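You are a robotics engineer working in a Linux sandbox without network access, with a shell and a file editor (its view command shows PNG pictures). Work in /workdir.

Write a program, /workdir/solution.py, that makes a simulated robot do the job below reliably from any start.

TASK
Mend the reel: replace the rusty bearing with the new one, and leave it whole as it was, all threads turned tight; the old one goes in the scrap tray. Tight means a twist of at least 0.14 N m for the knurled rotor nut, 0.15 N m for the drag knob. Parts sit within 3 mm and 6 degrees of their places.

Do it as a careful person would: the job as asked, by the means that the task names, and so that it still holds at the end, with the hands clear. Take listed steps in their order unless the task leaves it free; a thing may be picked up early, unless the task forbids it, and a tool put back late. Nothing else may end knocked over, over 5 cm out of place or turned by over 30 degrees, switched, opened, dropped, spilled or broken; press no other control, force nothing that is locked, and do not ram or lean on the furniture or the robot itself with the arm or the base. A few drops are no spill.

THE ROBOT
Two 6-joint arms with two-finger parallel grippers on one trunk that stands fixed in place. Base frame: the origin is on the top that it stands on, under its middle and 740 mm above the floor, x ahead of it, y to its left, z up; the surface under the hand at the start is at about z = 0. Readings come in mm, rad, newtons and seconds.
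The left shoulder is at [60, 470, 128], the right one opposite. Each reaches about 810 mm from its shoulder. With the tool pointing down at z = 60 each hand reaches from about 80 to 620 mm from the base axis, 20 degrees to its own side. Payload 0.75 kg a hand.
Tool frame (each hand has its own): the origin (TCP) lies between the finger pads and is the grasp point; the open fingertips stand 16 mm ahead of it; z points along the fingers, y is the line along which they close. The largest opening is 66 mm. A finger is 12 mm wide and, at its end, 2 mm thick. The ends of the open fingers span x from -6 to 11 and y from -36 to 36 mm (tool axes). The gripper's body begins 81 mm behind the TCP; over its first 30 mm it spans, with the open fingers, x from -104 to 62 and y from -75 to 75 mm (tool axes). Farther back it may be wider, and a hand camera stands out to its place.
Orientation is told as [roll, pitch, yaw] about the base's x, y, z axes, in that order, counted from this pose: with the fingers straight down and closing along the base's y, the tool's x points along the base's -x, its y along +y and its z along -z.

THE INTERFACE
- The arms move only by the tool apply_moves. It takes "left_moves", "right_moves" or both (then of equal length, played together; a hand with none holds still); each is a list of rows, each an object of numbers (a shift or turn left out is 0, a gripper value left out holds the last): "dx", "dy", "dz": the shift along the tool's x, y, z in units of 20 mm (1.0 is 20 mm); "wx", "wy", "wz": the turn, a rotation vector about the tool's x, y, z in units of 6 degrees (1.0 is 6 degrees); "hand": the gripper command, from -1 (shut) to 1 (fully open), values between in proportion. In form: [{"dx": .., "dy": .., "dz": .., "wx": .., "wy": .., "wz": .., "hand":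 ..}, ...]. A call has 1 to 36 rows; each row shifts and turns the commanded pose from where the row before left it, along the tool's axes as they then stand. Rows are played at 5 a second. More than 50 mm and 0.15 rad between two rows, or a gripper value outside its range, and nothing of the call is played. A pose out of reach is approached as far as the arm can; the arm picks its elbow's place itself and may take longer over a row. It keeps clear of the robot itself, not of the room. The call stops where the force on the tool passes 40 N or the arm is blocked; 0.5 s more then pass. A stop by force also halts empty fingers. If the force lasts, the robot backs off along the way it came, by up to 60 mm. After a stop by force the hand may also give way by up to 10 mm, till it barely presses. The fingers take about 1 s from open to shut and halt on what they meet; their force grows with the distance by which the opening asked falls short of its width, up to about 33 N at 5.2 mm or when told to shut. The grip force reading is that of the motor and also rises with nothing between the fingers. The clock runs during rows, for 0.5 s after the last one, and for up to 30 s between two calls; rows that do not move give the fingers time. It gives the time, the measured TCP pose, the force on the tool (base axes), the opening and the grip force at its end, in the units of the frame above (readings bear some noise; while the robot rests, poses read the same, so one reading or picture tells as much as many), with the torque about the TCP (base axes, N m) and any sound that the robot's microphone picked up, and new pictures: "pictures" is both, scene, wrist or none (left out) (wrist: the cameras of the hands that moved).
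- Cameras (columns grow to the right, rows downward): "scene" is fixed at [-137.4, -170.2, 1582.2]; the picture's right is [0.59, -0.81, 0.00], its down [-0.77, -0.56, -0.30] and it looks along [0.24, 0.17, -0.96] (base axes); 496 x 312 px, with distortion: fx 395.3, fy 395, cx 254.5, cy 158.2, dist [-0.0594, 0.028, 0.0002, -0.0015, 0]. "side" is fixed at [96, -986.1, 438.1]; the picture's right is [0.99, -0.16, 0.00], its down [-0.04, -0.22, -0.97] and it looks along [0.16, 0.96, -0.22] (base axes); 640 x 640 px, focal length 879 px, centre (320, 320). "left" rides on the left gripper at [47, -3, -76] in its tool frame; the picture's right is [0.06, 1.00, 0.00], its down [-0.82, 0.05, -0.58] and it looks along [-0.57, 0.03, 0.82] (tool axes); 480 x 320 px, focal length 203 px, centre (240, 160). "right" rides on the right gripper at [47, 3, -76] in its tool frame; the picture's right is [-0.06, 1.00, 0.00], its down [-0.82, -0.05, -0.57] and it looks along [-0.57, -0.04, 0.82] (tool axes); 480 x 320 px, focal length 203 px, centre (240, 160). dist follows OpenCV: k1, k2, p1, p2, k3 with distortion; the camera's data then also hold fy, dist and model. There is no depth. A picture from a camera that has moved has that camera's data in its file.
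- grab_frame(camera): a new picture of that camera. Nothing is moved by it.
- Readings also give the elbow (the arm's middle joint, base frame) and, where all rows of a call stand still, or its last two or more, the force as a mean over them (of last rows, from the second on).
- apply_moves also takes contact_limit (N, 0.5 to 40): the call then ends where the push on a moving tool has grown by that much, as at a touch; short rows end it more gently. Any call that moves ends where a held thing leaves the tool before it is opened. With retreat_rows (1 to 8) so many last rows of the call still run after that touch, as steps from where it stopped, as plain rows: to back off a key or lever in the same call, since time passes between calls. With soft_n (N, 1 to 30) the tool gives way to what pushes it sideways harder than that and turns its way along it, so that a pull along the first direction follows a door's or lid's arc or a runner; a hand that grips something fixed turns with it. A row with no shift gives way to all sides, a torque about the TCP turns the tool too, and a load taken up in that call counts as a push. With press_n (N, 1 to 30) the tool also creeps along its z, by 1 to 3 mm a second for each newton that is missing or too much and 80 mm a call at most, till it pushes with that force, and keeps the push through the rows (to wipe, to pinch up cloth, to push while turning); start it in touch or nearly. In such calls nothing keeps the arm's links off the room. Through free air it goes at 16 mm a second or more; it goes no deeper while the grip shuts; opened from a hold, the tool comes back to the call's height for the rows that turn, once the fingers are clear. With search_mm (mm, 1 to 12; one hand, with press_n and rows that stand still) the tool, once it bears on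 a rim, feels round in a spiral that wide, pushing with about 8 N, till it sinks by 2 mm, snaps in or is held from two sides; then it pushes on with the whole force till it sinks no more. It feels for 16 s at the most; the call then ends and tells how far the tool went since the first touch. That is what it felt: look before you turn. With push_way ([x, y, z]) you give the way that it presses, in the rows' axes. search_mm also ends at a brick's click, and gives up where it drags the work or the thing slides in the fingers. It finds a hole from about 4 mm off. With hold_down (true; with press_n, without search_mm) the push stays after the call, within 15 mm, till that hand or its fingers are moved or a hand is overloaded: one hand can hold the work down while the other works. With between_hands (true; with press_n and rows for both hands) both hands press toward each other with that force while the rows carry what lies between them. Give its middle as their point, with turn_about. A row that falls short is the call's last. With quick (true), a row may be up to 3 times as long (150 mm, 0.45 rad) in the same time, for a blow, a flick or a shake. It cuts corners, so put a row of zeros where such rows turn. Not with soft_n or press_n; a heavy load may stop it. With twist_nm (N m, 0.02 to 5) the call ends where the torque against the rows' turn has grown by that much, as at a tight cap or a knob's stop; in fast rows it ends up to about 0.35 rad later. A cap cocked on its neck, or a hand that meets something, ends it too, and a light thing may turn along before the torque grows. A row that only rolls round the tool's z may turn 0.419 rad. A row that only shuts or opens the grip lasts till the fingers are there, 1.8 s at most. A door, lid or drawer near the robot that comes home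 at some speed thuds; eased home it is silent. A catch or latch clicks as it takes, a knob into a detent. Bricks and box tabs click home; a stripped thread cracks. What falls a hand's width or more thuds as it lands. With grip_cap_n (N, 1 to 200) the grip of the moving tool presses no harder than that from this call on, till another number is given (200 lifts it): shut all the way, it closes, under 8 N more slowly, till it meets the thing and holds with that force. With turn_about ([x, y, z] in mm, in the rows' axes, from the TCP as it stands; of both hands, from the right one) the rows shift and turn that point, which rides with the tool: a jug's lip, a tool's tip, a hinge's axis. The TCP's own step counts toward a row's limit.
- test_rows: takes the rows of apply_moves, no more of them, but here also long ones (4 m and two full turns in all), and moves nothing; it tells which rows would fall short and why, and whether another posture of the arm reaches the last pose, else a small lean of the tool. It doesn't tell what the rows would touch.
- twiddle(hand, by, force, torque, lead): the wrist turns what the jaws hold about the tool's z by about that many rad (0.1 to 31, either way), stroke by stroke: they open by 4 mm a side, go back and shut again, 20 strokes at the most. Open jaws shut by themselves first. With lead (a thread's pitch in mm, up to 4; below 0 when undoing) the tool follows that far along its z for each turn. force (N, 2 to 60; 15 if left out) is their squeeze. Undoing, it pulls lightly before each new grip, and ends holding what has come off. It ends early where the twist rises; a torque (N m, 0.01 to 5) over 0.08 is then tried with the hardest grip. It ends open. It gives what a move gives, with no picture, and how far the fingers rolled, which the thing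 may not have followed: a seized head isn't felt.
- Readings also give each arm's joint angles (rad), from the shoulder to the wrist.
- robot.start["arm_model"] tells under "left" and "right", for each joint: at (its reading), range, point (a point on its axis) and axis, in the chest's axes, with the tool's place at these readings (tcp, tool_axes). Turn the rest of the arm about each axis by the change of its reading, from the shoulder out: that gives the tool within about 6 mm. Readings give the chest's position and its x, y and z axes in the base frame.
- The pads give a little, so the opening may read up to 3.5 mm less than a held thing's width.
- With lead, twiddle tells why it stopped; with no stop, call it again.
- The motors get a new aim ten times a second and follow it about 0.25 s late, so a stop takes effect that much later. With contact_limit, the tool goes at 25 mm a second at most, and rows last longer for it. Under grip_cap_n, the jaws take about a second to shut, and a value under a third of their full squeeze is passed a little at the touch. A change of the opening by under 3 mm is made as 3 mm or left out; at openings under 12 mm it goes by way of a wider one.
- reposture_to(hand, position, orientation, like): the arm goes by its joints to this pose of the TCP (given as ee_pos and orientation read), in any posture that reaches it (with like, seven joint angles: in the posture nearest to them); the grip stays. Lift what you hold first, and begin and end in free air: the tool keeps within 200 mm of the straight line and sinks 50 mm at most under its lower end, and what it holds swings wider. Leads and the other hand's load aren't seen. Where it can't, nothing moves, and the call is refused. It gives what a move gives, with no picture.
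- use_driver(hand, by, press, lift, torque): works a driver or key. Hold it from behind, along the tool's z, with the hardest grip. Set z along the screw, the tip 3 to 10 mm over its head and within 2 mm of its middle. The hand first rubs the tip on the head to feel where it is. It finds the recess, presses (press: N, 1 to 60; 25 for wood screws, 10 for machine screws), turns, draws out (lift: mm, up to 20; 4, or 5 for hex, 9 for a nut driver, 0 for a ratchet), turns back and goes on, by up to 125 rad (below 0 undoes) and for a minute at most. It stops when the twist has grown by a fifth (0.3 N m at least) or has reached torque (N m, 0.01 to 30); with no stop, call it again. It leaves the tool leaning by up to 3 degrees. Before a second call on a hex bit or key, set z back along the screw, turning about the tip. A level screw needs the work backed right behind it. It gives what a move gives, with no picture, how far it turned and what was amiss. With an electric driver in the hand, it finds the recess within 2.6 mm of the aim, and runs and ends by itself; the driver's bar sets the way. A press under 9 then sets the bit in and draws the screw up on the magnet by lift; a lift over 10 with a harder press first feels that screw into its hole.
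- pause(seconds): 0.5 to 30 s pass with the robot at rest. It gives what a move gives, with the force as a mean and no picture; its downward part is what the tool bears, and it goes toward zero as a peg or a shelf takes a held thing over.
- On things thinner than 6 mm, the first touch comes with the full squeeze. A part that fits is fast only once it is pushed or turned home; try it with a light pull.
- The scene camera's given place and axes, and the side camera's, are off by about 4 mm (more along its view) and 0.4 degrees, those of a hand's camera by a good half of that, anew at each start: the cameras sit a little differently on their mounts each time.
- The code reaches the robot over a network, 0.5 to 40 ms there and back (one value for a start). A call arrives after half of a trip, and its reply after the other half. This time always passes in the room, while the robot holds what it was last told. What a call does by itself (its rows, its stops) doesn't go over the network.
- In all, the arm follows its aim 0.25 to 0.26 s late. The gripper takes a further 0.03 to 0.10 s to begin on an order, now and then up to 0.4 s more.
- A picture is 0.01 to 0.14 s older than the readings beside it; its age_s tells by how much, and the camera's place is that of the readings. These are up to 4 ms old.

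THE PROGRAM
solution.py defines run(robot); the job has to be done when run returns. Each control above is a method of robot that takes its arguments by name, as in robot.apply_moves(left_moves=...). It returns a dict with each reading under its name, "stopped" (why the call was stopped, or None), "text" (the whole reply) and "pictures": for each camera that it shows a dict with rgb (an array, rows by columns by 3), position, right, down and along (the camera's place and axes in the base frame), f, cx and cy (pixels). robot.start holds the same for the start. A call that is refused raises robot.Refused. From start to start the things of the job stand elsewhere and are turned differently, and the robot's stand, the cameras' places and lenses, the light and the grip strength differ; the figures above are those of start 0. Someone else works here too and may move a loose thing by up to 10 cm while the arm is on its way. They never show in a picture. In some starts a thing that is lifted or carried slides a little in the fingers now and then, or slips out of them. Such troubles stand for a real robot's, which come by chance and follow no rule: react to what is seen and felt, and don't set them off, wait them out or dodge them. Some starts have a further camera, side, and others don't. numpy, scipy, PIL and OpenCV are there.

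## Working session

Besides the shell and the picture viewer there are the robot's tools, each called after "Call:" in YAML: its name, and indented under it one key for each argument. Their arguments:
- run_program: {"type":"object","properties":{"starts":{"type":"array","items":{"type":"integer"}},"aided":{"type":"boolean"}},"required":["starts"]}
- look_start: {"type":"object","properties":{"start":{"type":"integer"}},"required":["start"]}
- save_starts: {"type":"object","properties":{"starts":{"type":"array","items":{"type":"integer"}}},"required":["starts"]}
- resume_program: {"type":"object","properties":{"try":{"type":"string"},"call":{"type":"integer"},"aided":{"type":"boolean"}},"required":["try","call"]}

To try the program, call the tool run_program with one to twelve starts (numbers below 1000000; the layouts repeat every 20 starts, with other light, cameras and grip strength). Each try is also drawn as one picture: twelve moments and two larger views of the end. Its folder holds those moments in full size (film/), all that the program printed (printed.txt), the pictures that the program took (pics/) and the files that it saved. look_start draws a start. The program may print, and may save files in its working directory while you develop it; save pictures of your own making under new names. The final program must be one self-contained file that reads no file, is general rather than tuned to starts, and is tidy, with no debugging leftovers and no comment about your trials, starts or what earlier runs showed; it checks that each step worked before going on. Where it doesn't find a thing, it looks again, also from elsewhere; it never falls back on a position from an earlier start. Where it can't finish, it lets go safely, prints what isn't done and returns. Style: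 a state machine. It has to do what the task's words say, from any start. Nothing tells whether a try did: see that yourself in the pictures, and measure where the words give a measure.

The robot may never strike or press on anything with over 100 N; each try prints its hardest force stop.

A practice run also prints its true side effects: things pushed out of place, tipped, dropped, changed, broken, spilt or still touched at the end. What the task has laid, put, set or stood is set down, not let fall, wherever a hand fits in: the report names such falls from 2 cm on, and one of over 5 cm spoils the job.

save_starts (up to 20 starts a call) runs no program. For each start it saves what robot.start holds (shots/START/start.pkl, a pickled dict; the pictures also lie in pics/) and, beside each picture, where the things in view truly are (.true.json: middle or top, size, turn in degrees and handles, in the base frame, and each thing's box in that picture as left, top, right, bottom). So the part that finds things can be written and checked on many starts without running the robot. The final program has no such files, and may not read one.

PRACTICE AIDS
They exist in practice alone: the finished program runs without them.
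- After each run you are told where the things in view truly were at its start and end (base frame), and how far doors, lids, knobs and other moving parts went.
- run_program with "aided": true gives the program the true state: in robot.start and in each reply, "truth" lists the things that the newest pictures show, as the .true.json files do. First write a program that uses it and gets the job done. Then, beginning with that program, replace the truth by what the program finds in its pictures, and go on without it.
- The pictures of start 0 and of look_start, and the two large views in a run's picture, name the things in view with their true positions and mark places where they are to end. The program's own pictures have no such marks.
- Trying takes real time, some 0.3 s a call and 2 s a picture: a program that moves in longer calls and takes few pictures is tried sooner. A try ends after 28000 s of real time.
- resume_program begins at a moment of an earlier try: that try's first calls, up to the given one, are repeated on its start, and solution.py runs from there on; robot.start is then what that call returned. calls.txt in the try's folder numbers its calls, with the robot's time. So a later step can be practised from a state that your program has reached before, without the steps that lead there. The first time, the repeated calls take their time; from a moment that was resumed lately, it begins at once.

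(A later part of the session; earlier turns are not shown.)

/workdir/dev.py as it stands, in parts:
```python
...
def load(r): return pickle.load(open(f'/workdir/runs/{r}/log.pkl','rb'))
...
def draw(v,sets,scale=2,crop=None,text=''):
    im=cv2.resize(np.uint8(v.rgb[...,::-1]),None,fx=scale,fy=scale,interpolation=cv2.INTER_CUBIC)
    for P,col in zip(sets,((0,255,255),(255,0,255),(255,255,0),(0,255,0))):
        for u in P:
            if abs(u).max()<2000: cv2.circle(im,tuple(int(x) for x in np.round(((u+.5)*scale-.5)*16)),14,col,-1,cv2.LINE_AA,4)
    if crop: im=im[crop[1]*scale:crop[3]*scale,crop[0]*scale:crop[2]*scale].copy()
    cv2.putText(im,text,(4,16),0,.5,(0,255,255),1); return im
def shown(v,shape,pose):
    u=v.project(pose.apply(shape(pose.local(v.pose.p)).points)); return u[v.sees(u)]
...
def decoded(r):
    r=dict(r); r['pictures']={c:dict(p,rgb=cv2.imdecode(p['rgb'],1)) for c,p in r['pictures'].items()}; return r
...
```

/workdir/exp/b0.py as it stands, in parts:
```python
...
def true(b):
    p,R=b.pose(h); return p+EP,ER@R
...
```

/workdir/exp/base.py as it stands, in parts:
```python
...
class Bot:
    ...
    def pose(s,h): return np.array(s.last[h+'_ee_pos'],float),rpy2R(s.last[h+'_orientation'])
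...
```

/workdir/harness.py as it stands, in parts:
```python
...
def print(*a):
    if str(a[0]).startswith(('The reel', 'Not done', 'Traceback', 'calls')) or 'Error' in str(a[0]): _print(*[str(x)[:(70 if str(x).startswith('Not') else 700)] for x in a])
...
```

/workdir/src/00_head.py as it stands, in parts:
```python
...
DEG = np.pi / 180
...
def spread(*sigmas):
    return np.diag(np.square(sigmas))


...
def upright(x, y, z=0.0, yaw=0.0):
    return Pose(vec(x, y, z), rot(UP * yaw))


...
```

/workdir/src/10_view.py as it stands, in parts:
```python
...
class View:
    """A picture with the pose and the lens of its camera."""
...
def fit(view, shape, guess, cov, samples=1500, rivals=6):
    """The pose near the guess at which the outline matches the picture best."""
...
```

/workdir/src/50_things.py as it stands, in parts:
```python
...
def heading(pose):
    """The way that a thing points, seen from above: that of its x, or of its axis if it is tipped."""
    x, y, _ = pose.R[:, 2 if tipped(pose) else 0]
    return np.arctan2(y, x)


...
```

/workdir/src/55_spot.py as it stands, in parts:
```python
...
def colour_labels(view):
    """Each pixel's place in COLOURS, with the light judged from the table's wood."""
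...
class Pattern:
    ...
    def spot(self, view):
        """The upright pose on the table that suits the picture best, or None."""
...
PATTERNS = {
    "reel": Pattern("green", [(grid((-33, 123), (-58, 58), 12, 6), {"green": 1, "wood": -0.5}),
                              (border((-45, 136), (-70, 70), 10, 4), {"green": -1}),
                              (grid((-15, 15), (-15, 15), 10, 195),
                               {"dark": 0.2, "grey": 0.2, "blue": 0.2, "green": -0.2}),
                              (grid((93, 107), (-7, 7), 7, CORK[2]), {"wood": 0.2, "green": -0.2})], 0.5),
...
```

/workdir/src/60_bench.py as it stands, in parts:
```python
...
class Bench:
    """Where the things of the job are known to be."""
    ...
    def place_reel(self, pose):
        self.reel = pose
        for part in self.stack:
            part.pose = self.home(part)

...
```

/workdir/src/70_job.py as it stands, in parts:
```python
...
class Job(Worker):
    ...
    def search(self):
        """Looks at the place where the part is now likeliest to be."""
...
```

Call:
run_program:
  starts: [84,85,86,87,88,89,90,91,92,93,94,95]
  aided: false

```text
start 84: the program ran to its end; ended at 995 s after 750 calls; force stops 0; side effects: none; picture: runs/035_start84/film.png
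truly, at the start (base frame, mm): new bearing middle [193.0, 7.0, 8.0], turned 31.0 degrees; reel rotor middle [150.0, 84.0, 120.0], turned -90.0 degrees; loaded spool middle [150.0, 100.0, 149.0], turned -90.0 degrees; drag knob middle [150.0, 100.0, 198.0], turned -90.0 degrees; scrap tray inside top [120.0, -144.0, 4.0], turned -112.0 degrees; leaflet middle [313.0, 376.0, 133.0], turned -93.0 degrees
truly, at the end (base frame, mm): new bearing middle [150.0, 100.0, 103.0], turned 129.0 degrees; reel rotor middle [151.0, 84.0, 120.0], turned -89.0 degrees; loaded spool middle [151.0, 100.0, 149.0], turned -90.0 degrees; drag knob middle [150.0, 100.0, 198.0], turned 79.0 degrees; rusty bearing middle [119.0, -143.0, 12.0], turned -97.0 degrees; scrap tray inside top [120.0, -144.0, 4.0], turned -112.0 degrees; leaflet middle [313.0, 376.0, 133.0], turned -93.0 degrees
The reel is mended; the rusty bearing is in the tray.

start 85: the program ran to its end; ended at 1041 s after 789 calls; force stops 0; side effects: none; picture: runs/035_start85/film.png
truly, at the start (base frame, mm): new bearing middle [123.0, -35.0, 8.0], turned 79.0 degrees; reel rotor middle [250.0, 84.0, 120.0], turned -90.0 degrees; loaded spool middle [250.0, 100.0, 149.0], turned -90.0 degrees; drag pack middle [250.0, 100.0, 178.0], turned -90.0 degrees; drag knob middle [250.0, 100.0, 198.0], turned -90.0 degrees; scrap tray inside top [293.0, -237.0, 4.0], turned 4.0 degrees; scrap tray middle [293.0, -237.0, 15.0], turned 4.0 degrees; leaflet middle [415.0, 388.0, 133.0], turned -111.0 degrees
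truly, at the end (base frame, mm): new bearing middle [250.0, 100.0, 103.0], turned 85.0 degrees; reel rotor middle [251.0, 84.0, 120.0], turned -89.0 degrees; loaded spool middle [251.0, 99.0, 149.0], turned -90.0 degrees; drag pack middle [250.0, 99.0, 178.0], turned -120.0 degrees; drag knob middle [250.0, 100.0, 198.0], turned -165.0 degrees; rusty bearing middle [293.0, -237.0, 12.0], turned -29.0 degrees; scrap tray inside top [293.0, -237.0, 4.0], turned 4.0 degrees; leaflet middle [415.0, 388.0, 133.0], turned -111.0 degrees; scrap tray middle [293.0, -237.0, 15.0], turned 4.0 degrees
The reel is mended; the rusty bearing is in the tray.

start 86: the program ran to its end; ended at 614 s after 237 calls; force stops 0; side effects: none; picture: runs/035_start86/film.png
truly, at the start (base frame, mm): new bearing middle [271.0, 23.0, 8.0], turned -140.0 degrees; reel rotor middle [250.0, 134.0, 120.0], turned -90.0 degrees; loaded spool middle [250.0, 150.0, 149.0], turned -90.0 degrees; drag pack middle [250.0, 150.0, 178.0], turned -90.0 degrees; drag knob middle [250.0, 150.0, 198.0], turned -90.0 degrees; scrap tray inside top [221.0, -127.0, 4.0], turned 7.0 degrees; leaflet middle [509.0, 440.0, 133.0], turned -99.0 degrees
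truly, at the end (base frame, mm): new bearing middle [271.0, 23.0, 8.0], turned -140.0 degrees; reel rotor middle [250.0, 134.0, 120.0], turned -90.0 degrees; loaded spool middle [250.0, 150.0, 149.0], turned -90.0 degrees; drag pack middle [250.0, 150.0, 178.0], turned -90.0 degrees; drag knob middle [250.0, 150.0, 198.0], turned -90.0 degrees; scrap tray inside top [221.0, -127.0, 4.0], turned 7.0 degrees; leaflet middle [509.0, 440.0, 133.0], turned -99.0 degrees
survey: the left camera does not make out the reel
reach_round: the left camera does not make out the reel
reach_round: the left camera does not make out the reel
reach_round: the left camera does not make out the reel
reach_round: the left camera does not make out the reel
reach_round: the left camera does not make out the reel
reach_round: the left camera does not make out the reel
reach_round: the left camera does not make out the reel
reach_round: the left camera does not make out the reel
reach_round: the left camera does not make out the reel
reach_round: the left camera does not make out the reel
reach_round: the left camera does not make out the reel
reach_round: the left camera does not make out the reel
reach_round: the left camera does not make out the reel
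reach_round: the left camera does not make out the reel
reach_round: the left camera does not make out the reel
reach_round: the left camera does not make out the reel
reach_round: the left camera does not make out the reel
reach_round: the left camera does not make out the reel
Not done: the rusty bearing is not in the tray; the new bearing is not at its place

start 87: the program ran to its end; ended at 1026 s after 780 calls; force stops 0; side effects: none; picture: runs/035_start87/film.png
truly, at the start (base frame, mm): new bearing middle [212.0, -61.0, 8.0], turned 147.0 degrees; reel rotor middle [200.0, 34.0, 120.0], turned -90.0 degrees; loaded spool middle [200.0, 50.0, 149.0], turned -90.0 degrees; drag pack middle [200.0, 50.0, 178.0], turned -90.0 degrees; drag knob middle [200.0, 50.0, 198.0], turned -90.0 degrees; scrap tray inside top [162.0, -180.0, 4.0], turned -29.0 degrees; scrap tray middle [162.0, -180.0, 15.0], turned -29.0 degrees; leaflet middle [508.0, 264.0, 133.0], turned -95.0 degrees
truly, at the end (base frame, mm): new bearing middle [200.0, 49.0, 103.0], turned 169.0 degrees; reel rotor middle [200.0, 33.0, 120.0], turned -91.0 degrees; loaded spool middle [200.0, 49.0, 149.0], turned -90.0 degrees; drag pack middle [201.0, 50.0, 178.0], turned -3.0 degrees; drag knob middle [200.0, 50.0, 198.0], turned 78.0 degrees; rusty bearing middle [163.0, -180.0, 12.0], turned -76.0 degrees; scrap tray inside top [162.0, -180.0, 4.0], turned -29.0 degrees; leaflet middle [508.0, 264.0, 133.0], turned -95.0 degrees
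put_down: the left arm was stopped in row 19 (left hand): the held thing left the tool; the commanded pose is now the measured one
The reel is mended; the rusty bearing is in the tray.

start 88: the program ran to its end; ended at 1126 s after 750 calls; force stops 0; side effects: none; picture: runs/035_start88/film.png
truly, at the start (base frame, mm): new bearing middle [168.0, -3.0, 8.0], turned 152.0 degrees; reel rotor middle [300.0, 84.0, 120.0], turned -90.0 degrees; loaded spool middle [300.0, 100.0, 149.0], turned -90.0 degrees; drag pack middle [300.0, 100.0, 178.0], turned -90.0 degrees; drag knob middle [300.0, 100.0, 198.0], turned -90.0 degrees; scrap tray inside top [206.0, -155.0, 4.0], turned -63.0 degrees
truly, at the end (base frame, mm): new bearing middle [300.0, 100.0, 103.0], turned 155.0 degrees; reel rotor middle [301.0, 84.0, 120.0], turned -87.0 degrees; loaded spool middle [386.0, 226.0, 37.0], turned -75.0 degrees; drag pack middle [180.0, 106.0, 6.0], turned 135.0 degrees; knurled rotor nut middle [300.0, 100.0, 137.0], turned 45.0 degrees; drag knob middle [307.0, 217.0, 14.0], turned 91.0 degrees; rusty bearing middle [208.0, -154.0, 12.0], turned -48.0 degrees; scrap tray inside top [206.0, -155.0, 4.0], turned -63.0 degrees; leaflet middle [544.0, 457.0, 133.0], turned -98.0 degrees; scrap tray middle [206.0, -155.0, 15.0], turned -63.0 degrees
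slide_on: the left arm was stopped in row 5 (left hand): the held thing left the tool; the commanded pose is now the measured one
Not done: the spool is not at its place; the drag pack is not at its place; the drag knob is not at its place and tight

start 89: the program ran to its end; ended at 1049 s after 804 calls; force stops 0; side effects: none; picture: runs/035_start89/film.png
truly, at the start (base frame, mm): new bearing middle [182.0, -80.0, 8.0], turned -145.0 degrees; reel rotor middle [300.0, 84.0, 120.0], turned -90.0 degrees; loaded spool middle [300.0, 100.0, 149.0], turned -90.0 degrees; drag pack middle [300.0, 100.0, 178.0], turned -90.0 degrees; drag knob middle [300.0, 100.0, 198.0], turned -90.0 degrees; scrap tray inside top [342.0, -91.0, 4.0], turned 178.0 degrees; leaflet middle [557.0, 456.0, 133.0], turned -98.0 degrees
truly, at the end (base frame, mm): new bearing middle [300.0, 100.0, 103.0], turned -159.0 degrees; reel rotor middle [300.0, 84.0, 120.0], turned -89.0 degrees; loaded spool middle [300.0, 100.0, 149.0], turned -90.0 degrees; drag pack middle [301.0, 100.0, 178.0], turned -77.0 degrees; drag knob middle [300.0, 100.0, 198.0], turned 65.0 degrees; rusty bearing middle [343.0, -91.0, 12.0], turned -79.0 degrees; scrap tray inside top [342.0, -91.0, 4.0], turned 178.0 degrees; leaflet middle [557.0, 456.0, 133.0], turned -98.0 degrees
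The reel is mended; the rusty bearing is in the tray.

start 90: the program ran to its end; ended at 1066 s after 817 calls; force stops 0; side effects: none; picture: runs/035_start90/film.png
truly, at the start (base frame, mm): new bearing middle [239.0, -15.0, 8.0], turned 28.0 degrees; reel rotor middle [300.0, 84.0, 120.0], turned -90.0 degrees; loaded spool middle [300.0, 100.0, 149.0], turned -90.0 degrees; drag pack middle [300.0, 100.0, 178.0], turned -90.0 degrees; drag knob middle [300.0, 100.0, 198.0], turned -90.0 degrees; scrap tray inside top [156.0, -145.0, 4.0], turned -125.0 degrees; leaflet middle [535.0, 411.0, 133.0], turned -82.0 degrees
truly, at the end (base frame, mm): new bearing middle [300.0, 100.0, 103.0], turned 27.0 degrees; reel rotor middle [300.0, 84.0, 120.0], turned -90.0 degrees; loaded spool middle [301.0, 100.0, 149.0], turned -90.0 degrees; drag pack middle [300.0, 100.0, 178.0], turned -89.0 degrees; drag knob middle [300.0, 100.0, 198.0], turned 59.0 degrees; rusty bearing middle [158.0, -144.0, 12.0], turned -143.0 degrees; scrap tray inside top [156.0, -145.0, 4.0], turned -125.0 degrees; leaflet middle [535.0, 411.0, 133.0], turned -82.0 degrees
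lift_off: the left arm was stopped in row 1 (left hand): the held thing left the tool; the commanded pose is now the measured one
The reel is mended; the rusty bearing is in the tray.

start 91: the program ran to its end; ended at 1122 s after 845 calls; force stops 0; side effects: none; picture: runs/035_start91/film.png
truly, at the start (base frame, mm): new bearing middle [276.0, 21.0, 8.0], turned 148.0 degrees; reel rotor middle [300.0, 84.0, 120.0], turned -90.0 degrees; loaded spool middle [300.0, 100.0, 149.0], turned -90.0 degrees; drag pack middle [300.0, 100.0, 178.0], turned -90.0 degrees; drag knob middle [300.0, 100.0, 198.0], turned -90.0 degrees; scrap tray inside top [192.0, -187.0, 4.0], turned -104.0 degrees; scrap tray middle [192.0, -187.0, 15.0], turned -104.0 degrees; leaflet middle [462.0, 502.0, 133.0], turned -109.0 degrees
truly, at the end (base frame, mm): new bearing middle [300.0, 100.0, 103.0], turned 105.0 degrees; reel rotor middle [300.0, 84.0, 120.0], turned -89.0 degrees; loaded spool middle [300.0, 99.0, 149.0], turned -90.0 degrees; drag pack middle [300.0, 99.0, 178.0], turned -91.0 degrees; drag knob middle [300.0, 100.0, 198.0], turned 58.0 degrees; rusty bearing middle [193.0, -186.0, 12.0], turned -123.0 degrees; scrap tray inside top [192.0, -187.0, 4.0], turned -104.0 degrees; leaflet middle [462.0, 502.0, 133.0], turned -109.0 degrees; scrap tray middle [192.0, -187.0, 15.0], turned -104.0 degrees
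The reel is mended; the rusty bearing is in the tray.

start 92: the program ran to its end; ended at 1058 s after 812 calls; force stops 0; side effects: none; picture: runs/035_start92/film.png
truly, at the start (base frame, mm): new bearing middle [296.0, -81.0, 8.0], turned -92.0 degrees; reel rotor middle [250.0, 134.0, 120.0], turned -90.0 degrees; loaded spool middle [250.0, 150.0, 149.0], turned -90.0 degrees; drag pack middle [250.0, 150.0, 178.0], turned -90.0 degrees; drag knob middle [250.0, 150.0, 198.0], turned -90.0 degrees; scrap tray inside top [215.0, -202.0, 4.0], turned 48.0 degrees; scrap tray middle [215.0, -202.0, 15.0], turned 48.0 degrees
truly, at the end (base frame, mm): new bearing middle [250.0, 150.0, 103.0], turned -133.0 degrees; reel rotor middle [250.0, 134.0, 120.0], turned -89.0 degrees; loaded spool middle [250.0, 149.0, 149.0], turned -105.0 degrees; drag pack middle [250.0, 150.0, 178.0], turned -90.0 degrees; drag knob middle [250.0, 150.0, 198.0], turned 57.0 degrees; rusty bearing middle [214.0, -202.0, 12.0], turned -142.0 degrees; scrap tray inside top [215.0, -202.0, 4.0], turned 48.0 degrees; leaflet middle [478.0, 514.0, 133.0], turned -75.0 degrees; scrap tray middle [215.0, -202.0, 15.0], turned 48.0 degrees
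The reel is mended; the rusty bearing is in the tray.

start 93: the program ran to its end; ended at 1133 s after 836 calls; force stops 0; side effects: none; picture: runs/035_start93/film.png
truly, at the start (base frame, mm): new bearing middle [290.0, -113.0, 8.0], turned -60.0 degrees; reel rotor middle [300.0, 34.0, 120.0], turned -90.0 degrees; loaded spool middle [300.0, 50.0, 149.0], turned -90.0 degrees; drag pack middle [300.0, 50.0, 178.0], turned -90.0 degrees; drag knob middle [300.0, 50.0, 198.0], turned -90.0 degrees; scrap tray inside top [160.0, -13.0, 4.0], turned 48.0 degrees; leaflet middle [523.0, 418.0, 133.0], turned -102.0 degrees
truly, at the end (base frame, mm): new bearing middle [300.0, 50.0, 103.0], turned -46.0 degrees; reel rotor middle [300.0, 34.0, 120.0], turned -91.0 degrees; loaded spool middle [300.0, 50.0, 149.0], turned -105.0 degrees; drag pack middle [301.0, 49.0, 178.0], turned -90.0 degrees; drag knob middle [300.0, 50.0, 198.0], turned 61.0 degrees; rusty bearing middle [160.0, -16.0, 12.0], turned -100.0 degrees; scrap tray inside top [160.0, -13.0, 4.0], turned 48.0 degrees; leaflet middle [523.0, 418.0, 133.0], turned -102.0 degrees
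lift_off: the left arm was stopped in row 1 (left hand): the held thing left the tool; the commanded pose is now the measured one
pick_up: the left arm was stopped in row 7 (left hand): the held thing left the tool; the commanded pose is now the measured one
The reel is mended; the rusty bearing is in the tray.

start 94: the program ran to its end; ended at 1081 s after 827 calls; force stops 0; side effects: none; picture: runs/035_start94/film.png
truly, at the start (base frame, mm): new bearing middle [320.0, 48.0, 8.0], turned 175.0 degrees; reel rotor middle [250.0, 134.0, 120.0], turned -90.0 degrees; loaded spool middle [250.0, 150.0, 149.0], turned -90.0 degrees; drag pack middle [250.0, 150.0, 178.0], turned -90.0 degrees; drag knob middle [250.0, 150.0, 198.0], turned -90.0 degrees; scrap tray inside top [192.0, -126.0, 4.0], turned 70.0 degrees; leaflet middle [506.0, 398.0, 133.0], turned -82.0 degrees
truly, at the end (base frame, mm): reel rotor middle [251.0, 134.0, 120.0], turned -88.0 degrees; loaded spool middle [250.0, 150.0, 149.0], turned -90.0 degrees; drag pack middle [251.0, 149.0, 178.0], turned -88.0 degrees; drag knob middle [250.0, 150.0, 198.0], turned 61.0 degrees; rusty bearing middle [191.0, -126.0, 12.0], turned -116.0 degrees; scrap tray inside top [192.0, -126.0, 4.0], turned 70.0 degrees; leaflet middle [506.0, 398.0, 133.0], turned -82.0 degrees
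lift_off: the left arm was stopped in row 1 (left hand): the held thing left the tool; the commanded pose is now the measured one
The reel is mended; the rusty bearing is in the tray.

start 95: the program ran to its end; ended at 1045 s after 798 calls; force stops 0; side effects: none; picture: runs/035_start95/film.png
truly, at the start (base frame, mm): new bearing middle [149.0, -161.0, 8.0], turned 110.0 degrees; reel rotor middle [200.0, 34.0, 120.0], turned -90.0 degrees; loaded spool middle [200.0, 50.0, 149.0], turned -90.0 degrees; drag pack middle [200.0, 50.0, 178.0], turned -90.0 degrees; drag knob middle [200.0, 50.0, 198.0], turned -90.0 degrees; scrap tray inside top [262.0, -155.0, 4.0], turned -106.0 degrees; scrap tray middle [262.0, -155.0, 15.0], turned -106.0 degrees; leaflet middle [461.0, 274.0, 133.0], turned -98.0 degrees
truly, at the end (base frame, mm): new bearing middle [200.0, 50.0, 103.0], turned 43.0 degrees; reel rotor middle [200.0, 34.0, 120.0], turned -89.0 degrees; loaded spool middle [200.0, 50.0, 149.0], turned -90.0 degrees; drag pack middle [200.0, 49.0, 178.0], turned -88.0 degrees; drag knob middle [200.0, 50.0, 198.0], turned 83.0 degrees; rusty bearing middle [265.0, -155.0, 12.0], turned -92.0 degrees; scrap tray inside top [262.0, -154.0, 4.0], turned -106.0 degrees; leaflet middle [461.0, 274.0, 133.0], turned -98.0 degrees
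The reel is mended; the rusty bearing is in the tray.
```

View /workdir/runs/035_start86/film.png

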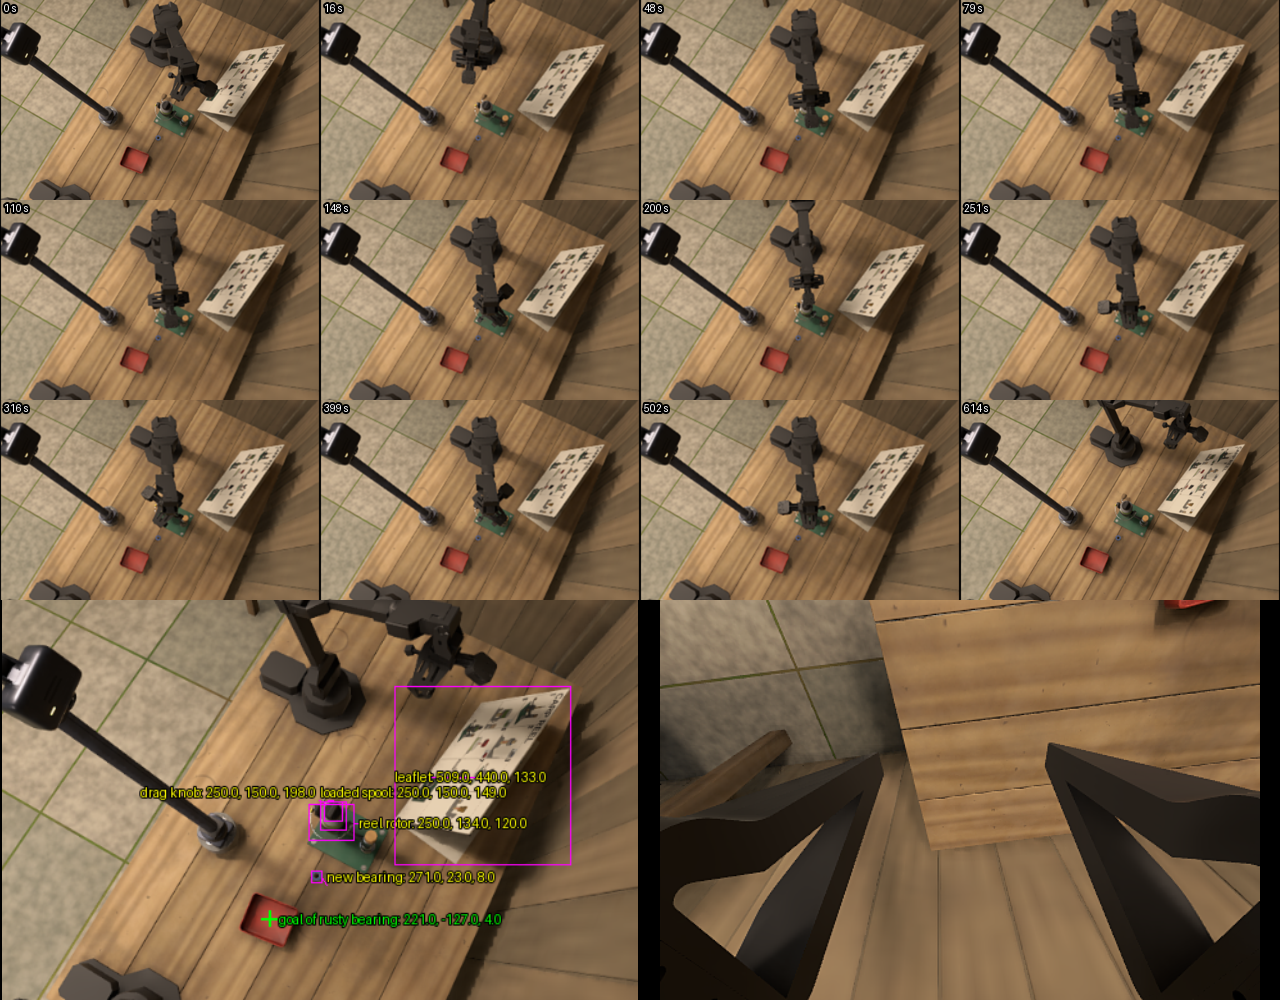

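View /workdir/runs/035_start88/film.png

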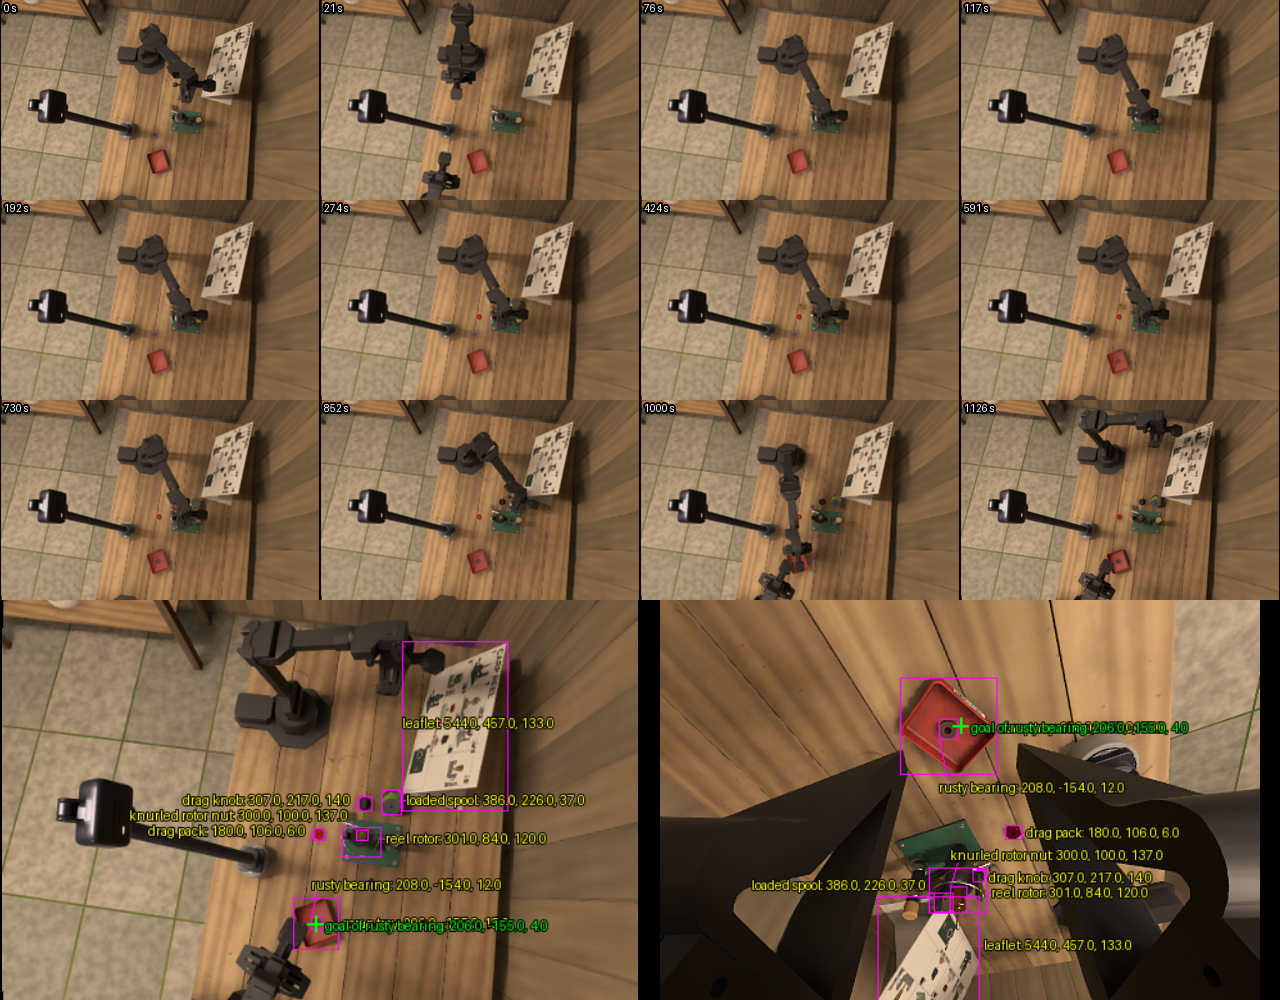

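```bash
cd /workdir; cp solution.py old/solution_035.py; ls runs/035_start86/pics | head -40; ls runs/035_start88/pics | tail -70 | tr '\n' ' '; cat mo.py mont.py
```

```text
000_left.json
000_left.png
000_right.json
000_right.png
000_scene.json
000_scene.png
000_side.json
000_side.png
003_scene.json
003_scene.png
007_scene.json
007_scene.png
012_left.json
012_left.png
015_left.json
015_left.png
019_left.json
019_left.png
022_left.json
022_left.png
026_left.json
026_left.png
030_left.json
030_left.png
034_left.json
034_left.png
037_left.json
037_left.png
043_left.json
043_left.png
046_left.json
046_left.png
050_left.json
050_left.png
053_left.json
053_left.png
059_left.json
059_left.png
062_left.json
062_left.png
590_left.json 590_left.png 592_left.json 592_left.png 678_left.json 678_left.png 681_left.json 681_left.png 683_left.json 683_left.png 703_left.json 703_left.png 708_left.json 708_left.png 711_left.json 711_left.png 714_left.json 714_left.png 717_left.json 717_left.png 720_left.json 720_left.png 723_left.json 723_left.png 728_left.json 728_left.png 731_left.json 731_left.png 735_left.json 735_left.png 739_scene.json 739_scene.png 742_scene.json 742_scene.png 745_left.json 745_left.png 748_left.json 748_left.png 751_left.json 751_left.png 754_left.json 754_left.png 758_left.json 758_left.png 761_left.json 761_left.png 765_left.json 765_left.png 768_left.json 768_left.png 771_left.json 771_left.png 774_left.json 774_left.png 777_left.json 777_left.png 782_left.json 782_left.png 785_left.json 785_left.png 788_left.json 788_left.png 791_left.json 791_left.png 795_left.json 795_left.png 798_left.json 798_left.png 802_left.json 802_left.png import sys,cv2,numpy as np
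fs=[]
for a in sys.argv[1:]:
    if '_' in a: run=a
    else: fs.append(f'runs/{run}/o/{int(a):04d}.jpg')
ims=[cv2.resize(cv2.imread(f),(600,400),interpolation=cv2.INTER_AREA) for f in fs]
k=3 if len(ims)>4 else 2
while len(ims)%k: ims.append(0*ims[0])
cv2.imwrite('v/a.jpg',np.vstack([np.hstack(ims[i:i+k]) for i in range(0,len(ims),k)]))
import sys,cv2,numpy as np
def mont(files,out,cols=4,scale=1.0,crop=None,label=True):
    ims=[]
    for f in files:
        im=cv2.imread(f) if isinstance(f,str) else f
        if crop: im=im[crop[1]:crop[3],crop[0]:crop[2]]
        im=cv2.resize(im,None,fx=scale,fy=scale,interpolation=cv2.INTER_CUBIC if scale>1 else cv2.INTER_AREA)
        if label and isinstance(f,str): cv2.putText(im,f[-28:],(3,12),0,0.4,(0,255,255),1)
        ims.append(im)
    h=max(i.shape[0] for i in ims);w=max(i.shape[1] for i in ims)
    rows=(len(ims)+cols-1)//cols
    M=np.zeros((rows*h,cols*w,3),np.uint8)
    for k,i in enumerate(ims): M[k//cols*h:k//cols*h+i.shape[0],k%cols*w:k%cols*w+i.shape[1]]=i
    cv2.imwrite(out,M)
if __name__=='__main__':
    a=sys.argv
    crop=None
    if a[4].count(',')==3: crop=[int(x) for x in a[4].split(',')]; del a[4]
    mont(a[4:],a[1],int(a[2]),float(a[3]),crop)
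```

```bash
cd /workdir && python mont.py v/a.jpg 3 0.9 runs/035_start86/pics/0{12,15,19,22,26,30}_left.png && python mont.py v/b.jpg 3 0.9 runs/035_start88/pics/{703,708,711,714,717,720,723,728,731}_left.png
```

```text
(no output)
```

View /workdir/v/a.jpg

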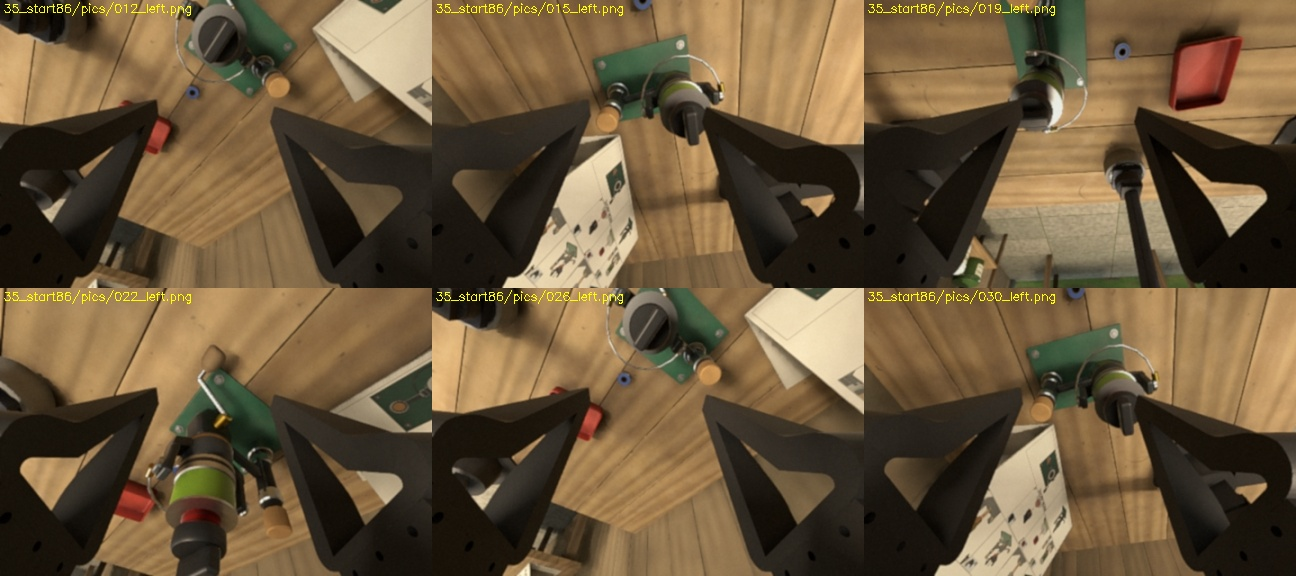

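View /workdir/v/b.jpg

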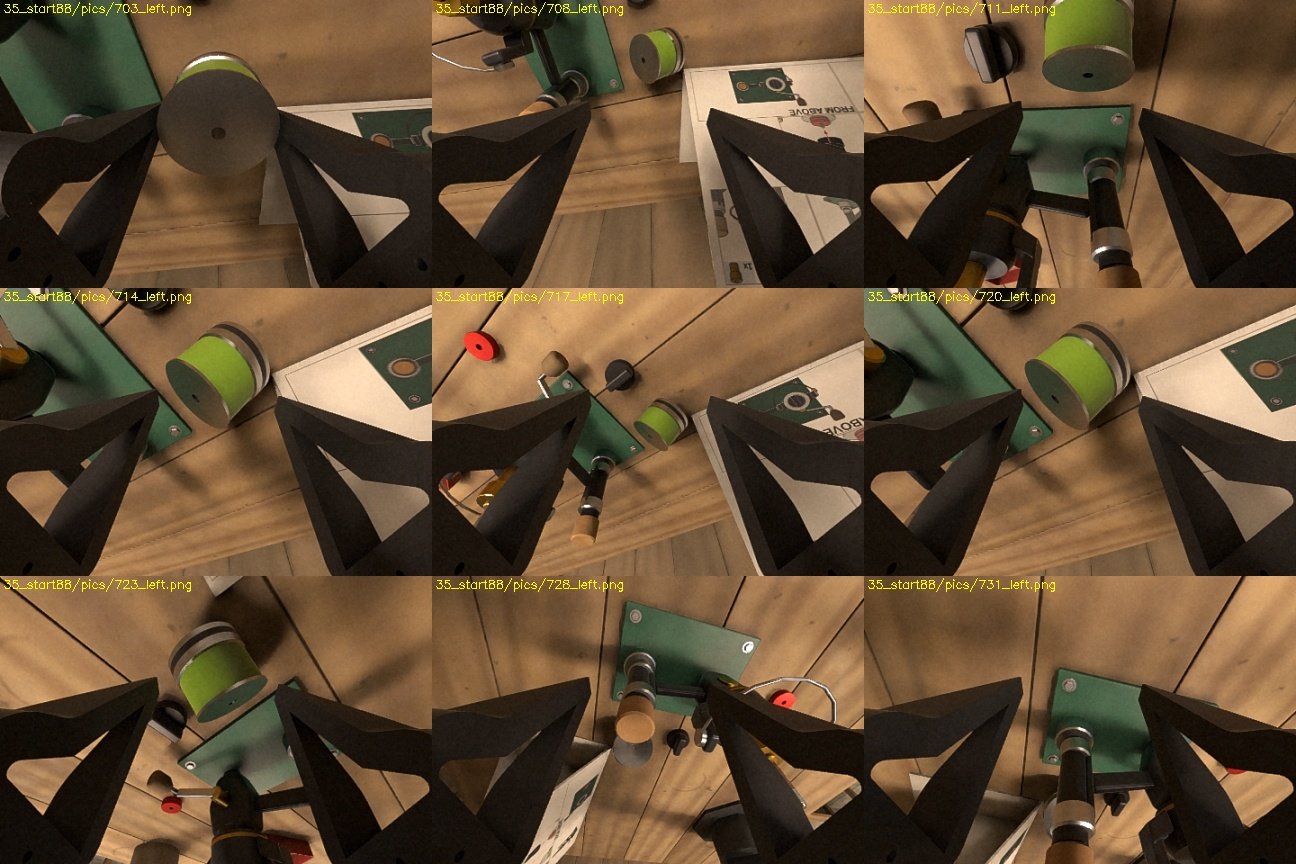

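```bash
cd /workdir && cat > z2.py <<'EOF'
from dev import *
import json
def pic(run,n,c):
    j=json.load(open(f'runs/{run}/pics/{n:03d}_{c}.json')); j['rgb']=cv2.imread(f'runs/{run}/pics/{n:03d}_{c}.png')[...,::-1]; return j
if __name__=='__main__':
    run='035_start86'
    a,b=pic(run,3,'scene'),pic(run,7,'scene'); print({k:v for k,v in b.items() if k!='rgb'})
    scene=View({**b,'rgb':np.maximum(a['rgb'],b['rgb'])})
    f={n:PATTERNS[n].spot(scene) for n in PATTERNS}
    for n,p in f.items(): print(n,p and (p.p,heading(p)/DEG))
    bench=Bench(); bench.place_reel(f['reel'])
    r=fit(scene, bench.reel_outline, bench.reel, spread(6, 6, 0.01, 1e-4, 1e-4, 4 * DEG), 500, 4); print(r.pose.p,heading(r.pose)/DEG,r.support)
    lab=colour_labels(scene); pal=np.uint8([(0,0,0),(60,60,60),(74,108,145),(255,255,255),(128,128,128),(255,0,0),(0,0,255),(0,255,0)])
    im=draw(scene,[shown(scene,bench.reel_outline,r.pose),shown(scene,bench.reel_outline,upright(250,150))],6,(210,120,330,230))
    l=cv2.resize(pal[lab][120:230,210:330],None,fx=6,fy=6,interpolation=cv2.INTER_NEAREST)
    cv2.imwrite('v/a.jpg',np.hstack([im,l]))
EOF
python z2.py
```

```text
{'position': [376.6, -100.3, 1296.6], 'right': [0.8808, 0.4734, 0.0], 'down': [0.4573, -0.8508, -0.2588], 'along': [-0.1225, 0.228, -0.9659], 'f': 395.3, 'cx': 254.5, 'cy': 158.2, 'fy': 395.0, 'dist': [-0.0594, 0.028, 0.0002, -0.0015, 0], 'model': 'radial', 'age_s': 0.107}
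reel (array([290.48, 114.43,   0.  ]), np.float64(49.9686489055679))
tray (array([ 232.16, -131.59,    0.  ]), np.float64(-173.04919094705488))
new bearing (array([277.82,  19.8 ,   0.  ]), np.float64(141.65973731331263))
leaflet (array([528.16, 441.64,   0.  ]), np.float64(-9.246641460722554))
[285.88 102.02  -0.  ] 46.48169376702188 0.2138364779874214
```

View /workdir/v/a.jpg

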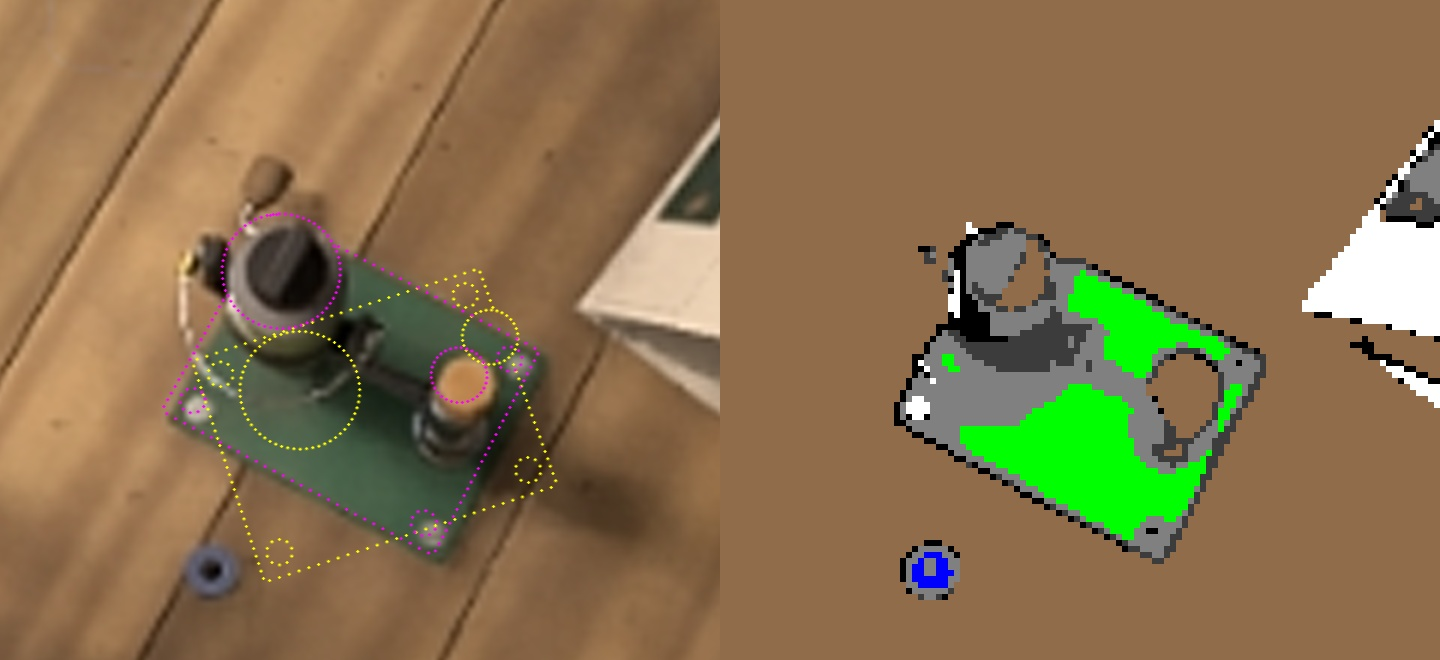

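```bash
cd /workdir && ls shots | tr '\n' ' '; ls runs/*/log.pk | wc -l; ls -d runs/* | wc -l; du -sh runs; df -h . | tail -1; ls shots/$(ls shots | head -1) shots/$(ls shots | head -1)/pics
```

```text
0 1 10 11 12 13 14 15 16 17 18 19 2 3 4 5 6 7 8 9 120
169
44G	runs
/dev/vda        252G   46G   36G  57% /
shots/0:
pics
start.pkl

shots/0/pics:
000_left.json
000_left.png
000_left.true.json
000_right.json
000_right.png
000_right.true.json
000_scene.json
000_scene.png
000_scene.true.json
000_side.json
000_side.png
000_side.true.json
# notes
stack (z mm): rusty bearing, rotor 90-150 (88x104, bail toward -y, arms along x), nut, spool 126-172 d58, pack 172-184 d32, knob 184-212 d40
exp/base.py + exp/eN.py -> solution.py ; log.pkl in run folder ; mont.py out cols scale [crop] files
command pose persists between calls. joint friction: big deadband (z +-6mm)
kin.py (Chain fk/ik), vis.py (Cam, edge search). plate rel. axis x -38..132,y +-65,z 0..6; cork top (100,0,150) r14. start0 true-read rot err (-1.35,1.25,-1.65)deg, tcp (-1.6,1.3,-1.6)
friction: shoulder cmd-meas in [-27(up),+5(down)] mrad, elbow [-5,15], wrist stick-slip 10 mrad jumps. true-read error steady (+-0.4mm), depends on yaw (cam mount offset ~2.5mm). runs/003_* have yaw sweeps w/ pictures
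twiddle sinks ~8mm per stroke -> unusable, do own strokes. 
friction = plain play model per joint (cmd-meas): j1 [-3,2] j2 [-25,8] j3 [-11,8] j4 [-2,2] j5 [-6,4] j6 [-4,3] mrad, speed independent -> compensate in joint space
exp/b1.py: class A joint-space controller works (0.6mm). knob pitch 1mm, >4 turns; grip cap 15 -> 13N, slips at ~17N pull; Fz reading +-4.5 friction, pull shows -12..-20. roll friction lag ~13mrad
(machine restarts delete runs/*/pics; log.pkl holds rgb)
run 007_start0 (exp/e6.py): knob,pack,spool off and parked ok (knob free after ~6 turns, 8 strokes of 300deg). nut z119-155 d28
run 008_start0 (resume, exp/e7.py): nut (pitch 1, 7 turns), rotor off (grip cup yaw 0, TCP z 117). rusty bearing z95-111. parking 122mm from axis -> body hit rotor. 
shaft: brass sleeve d~11.5 to z~158, steel d~5 to z~194; palm seems to touch shaft tip at TCP z~117
```

Call:
save_starts:
  starts: [1000,1001,1002,1003,1004,1005,1006,1007,1008,1009,1010,1011,1012,1013,1014,1015,1016,1017,1018,1019]

```text
shots/1000: start.pkl, pics/000_scene.true.json, pics/000_right.true.json, pics/000_left.true.json, pics/000_side.true.json
shots/1001: start.pkl, pics/000_scene.true.json, pics/000_right.true.json, pics/000_left.true.json, pics/000_side.true.json
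shots/1002: start.pkl, pics/000_scene.true.json, pics/000_right.true.json, pics/000_left.true.json, pics/000_side.true.json
shots/1003: start.pkl, pics/000_scene.true.json, pics/000_right.true.json, pics/000_left.true.json, pics/000_side.true.json
shots/1004: start.pkl, pics/000_scene.true.json, pics/000_right.true.json, pics/000_left.true.json, pics/000_side.true.json
shots/1005: start.pkl, pics/000_scene.true.json, pics/000_right.true.json, pics/000_left.true.json, pics/000_side.true.json
shots/1006: start.pkl, pics/000_scene.true.json, pics/000_right.true.json, pics/000_left.true.json, pics/000_side.true.json
shots/1007: start.pkl, pics/000_scene.true.json, pics/000_right.true.json, pics/000_left.true.json, pics/000_side.true.json
shots/1008: start.pkl, pics/000_scene.true.json, pics/000_right.true.json, pics/000_left.true.json, pics/000_side.true.json
shots/1009: start.pkl, pics/000_scene.true.json, pics/000_right.true.json, pics/000_left.true.json, pics/000_side.true.json
shots/1010: start.pkl, pics/000_scene.true.json, pics/000_right.true.json, pics/000_left.true.json, pics/000_side.true.json
shots/1011: start.pkl, pics/000_scene.true.json, pics/000_right.true.json, pics/000_left.true.json, pics/000_side.true.json
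shots/1012: start.pkl, pics/000_scene.true.json, pics/000_right.true.json, pics/000_left.true.json, pics/000_side.true.json
shots/1013: start.pkl, pics/000_scene.true.json, pics/000_right.true.json, pics/000_left.true.json, pics/000_side.true.json
shots/1014: start.pkl, pics/000_scene.true.json, pics/000_right.true.json, pics/000_left.true.json, pics/000_side.true.json
shots/1015: start.pkl, pics/000_scene.true.json, pics/000_right.true.json, pics/000_left.true.json, pics/000_side.true.json
shots/1016: start.pkl, pics/000_scene.true.json, pics/000_right.true.json, pics/000_left.true.json, pics/000_side.true.json
shots/1017: start.pkl, pics/000_scene.true.json, pics/000_right.true.json, pics/000_left.true.json, pics/000_side.true.json
shots/1018: start.pkl, pics/000_scene.true.json, pics/000_right.true.json, pics/000_left.true.json, pics/000_side.true.json
shots/1019: start.pkl, pics/000_scene.true.json, pics/000_right.true.json, pics/000_left.true.json, pics/000_side.true.json
```

```bash
cd /workdir && cat > z3.py <<'EOF'
from dev import *
import json,os,re
from z2 import pic
D={}
if os.path.exists('v/scenes.pk'): D=pickle.load(open('v/scenes.pk','rb'))
for d in sorted(glob.glob('runs/*_start*')):
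    run=d.split('/')[-1]; s=int(re.search(r'start(\d+)',run).group(1))
    if s in D or int(run[:3])<20: continue
    P=[]
    if os.path.exists(d+'/log.pk'):
        with open(d+'/log.pk','rb') as f:
            for i in range(12):
                try: n,name,k,r=pickle.load(f)
                except Exception: break
                if i==0 and n: break
                if name=='grab_frame': P.append(decoded(r)['pictures']['scene'])
    else:
        for f in sorted(glob.glob(d+'/pics/00[1-9]_scene.png')): P.append(pic(run,int(f.split('/')[-1][:3]),'scene'))
    if len(P)>=2: D[s]={**P[1],'rgb':np.maximum(P[0]['rgb'],P[1]['rgb'])}
pickle.dump(D,open('v/scenes.pk','wb')); print(len(D),sorted(D))
EOF
python z3.py; python - <<'EOF'
import json,glob
for s in (6,1006,0,1000):
    T={}
    for f in glob.glob(f'/workdir/shots/{s}/pics/*.true.json'):
        j=json.load(open(f)); j=j if isinstance(j,list) else j.get('things',j)
        for t in j: T[t['name']]=(t.get('centre'),t.get('yaw'))
    print(s,T)
EOF
```

```text
71 [0, 1, 2, 4, 5, 7, 13, 14, 16, 19, 21, 23, 26, 28, 29, 30, 31, 32, 35, 37, 38, 40, 41, 42, 43, 44, 45, 46, 47, 48, 49, 50, 53, 54, 56, 60, 61, 62, 63, 64, 65, 66, 67, 68, 69, 70, 71, 72, 73, 74, 75, 76, 77, 78, 79, 80, 81, 82, 83, 84, 85, 86, 87, 88, 89, 90, 91, 92, 93, 94, 95]
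6 {'new bearing': ([271.0, 23.0, 8.0], -140.0), 'reel rotor': ([250.0, 134.0, 120.0], -90.0), 'loaded spool': ([250.0, 150.0, 149.0], -90.0), 'drag pack': ([250.0, 150.0, 178.0], -90.0), 'drag knob': ([250.0, 150.0, 198.0], -90.0), 'scrap tray inside': (None, 7.0), 'leaflet': ([509.0, 440.0, 133.0], -99.0)}
1006 {'new bearing': ([271.0, 23.0, 8.0], -140.0), 'reel rotor': ([250.0, 134.0, 120.0], -90.0), 'loaded spool': ([250.0, 150.0, 149.0], -90.0), 'drag pack': ([250.0, 150.0, 178.0], -90.0), 'drag knob': ([250.0, 150.0, 198.0], -90.0), 'scrap tray inside': (None, 7.0), 'leaflet': ([509.0, 440.0, 133.0], -99.0)}
0 {'new bearing': ([173.0, -117.0, 8.0], -44.0), 'reel rotor': ([300.0, 84.0, 120.0], -90.0), 'loaded spool': ([300.0, 100.0, 149.0], -90.0), 'drag pack': ([300.0, 100.0, 178.0], -90.0), 'drag knob': ([300.0, 100.0, 198.0], -90.0), 'scrap tray inside': (None, 19.0), 'scrap tray': ([369.0, -74.0, 15.0], 19.0)}
1000 {'new bearing': ([173.0, -117.0, 8.0], -44.0), 'reel rotor': ([300.0, 84.0, 120.0], -90.0), 'loaded spool': ([300.0, 100.0, 149.0], -90.0), 'drag pack': ([300.0, 100.0, 178.0], -90.0), 'drag knob': ([300.0, 100.0, 198.0], -90.0), 'scrap tray inside': (None, 19.0), 'leaflet': ([543.0, 396.0, 133.0], -79.0)}
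```

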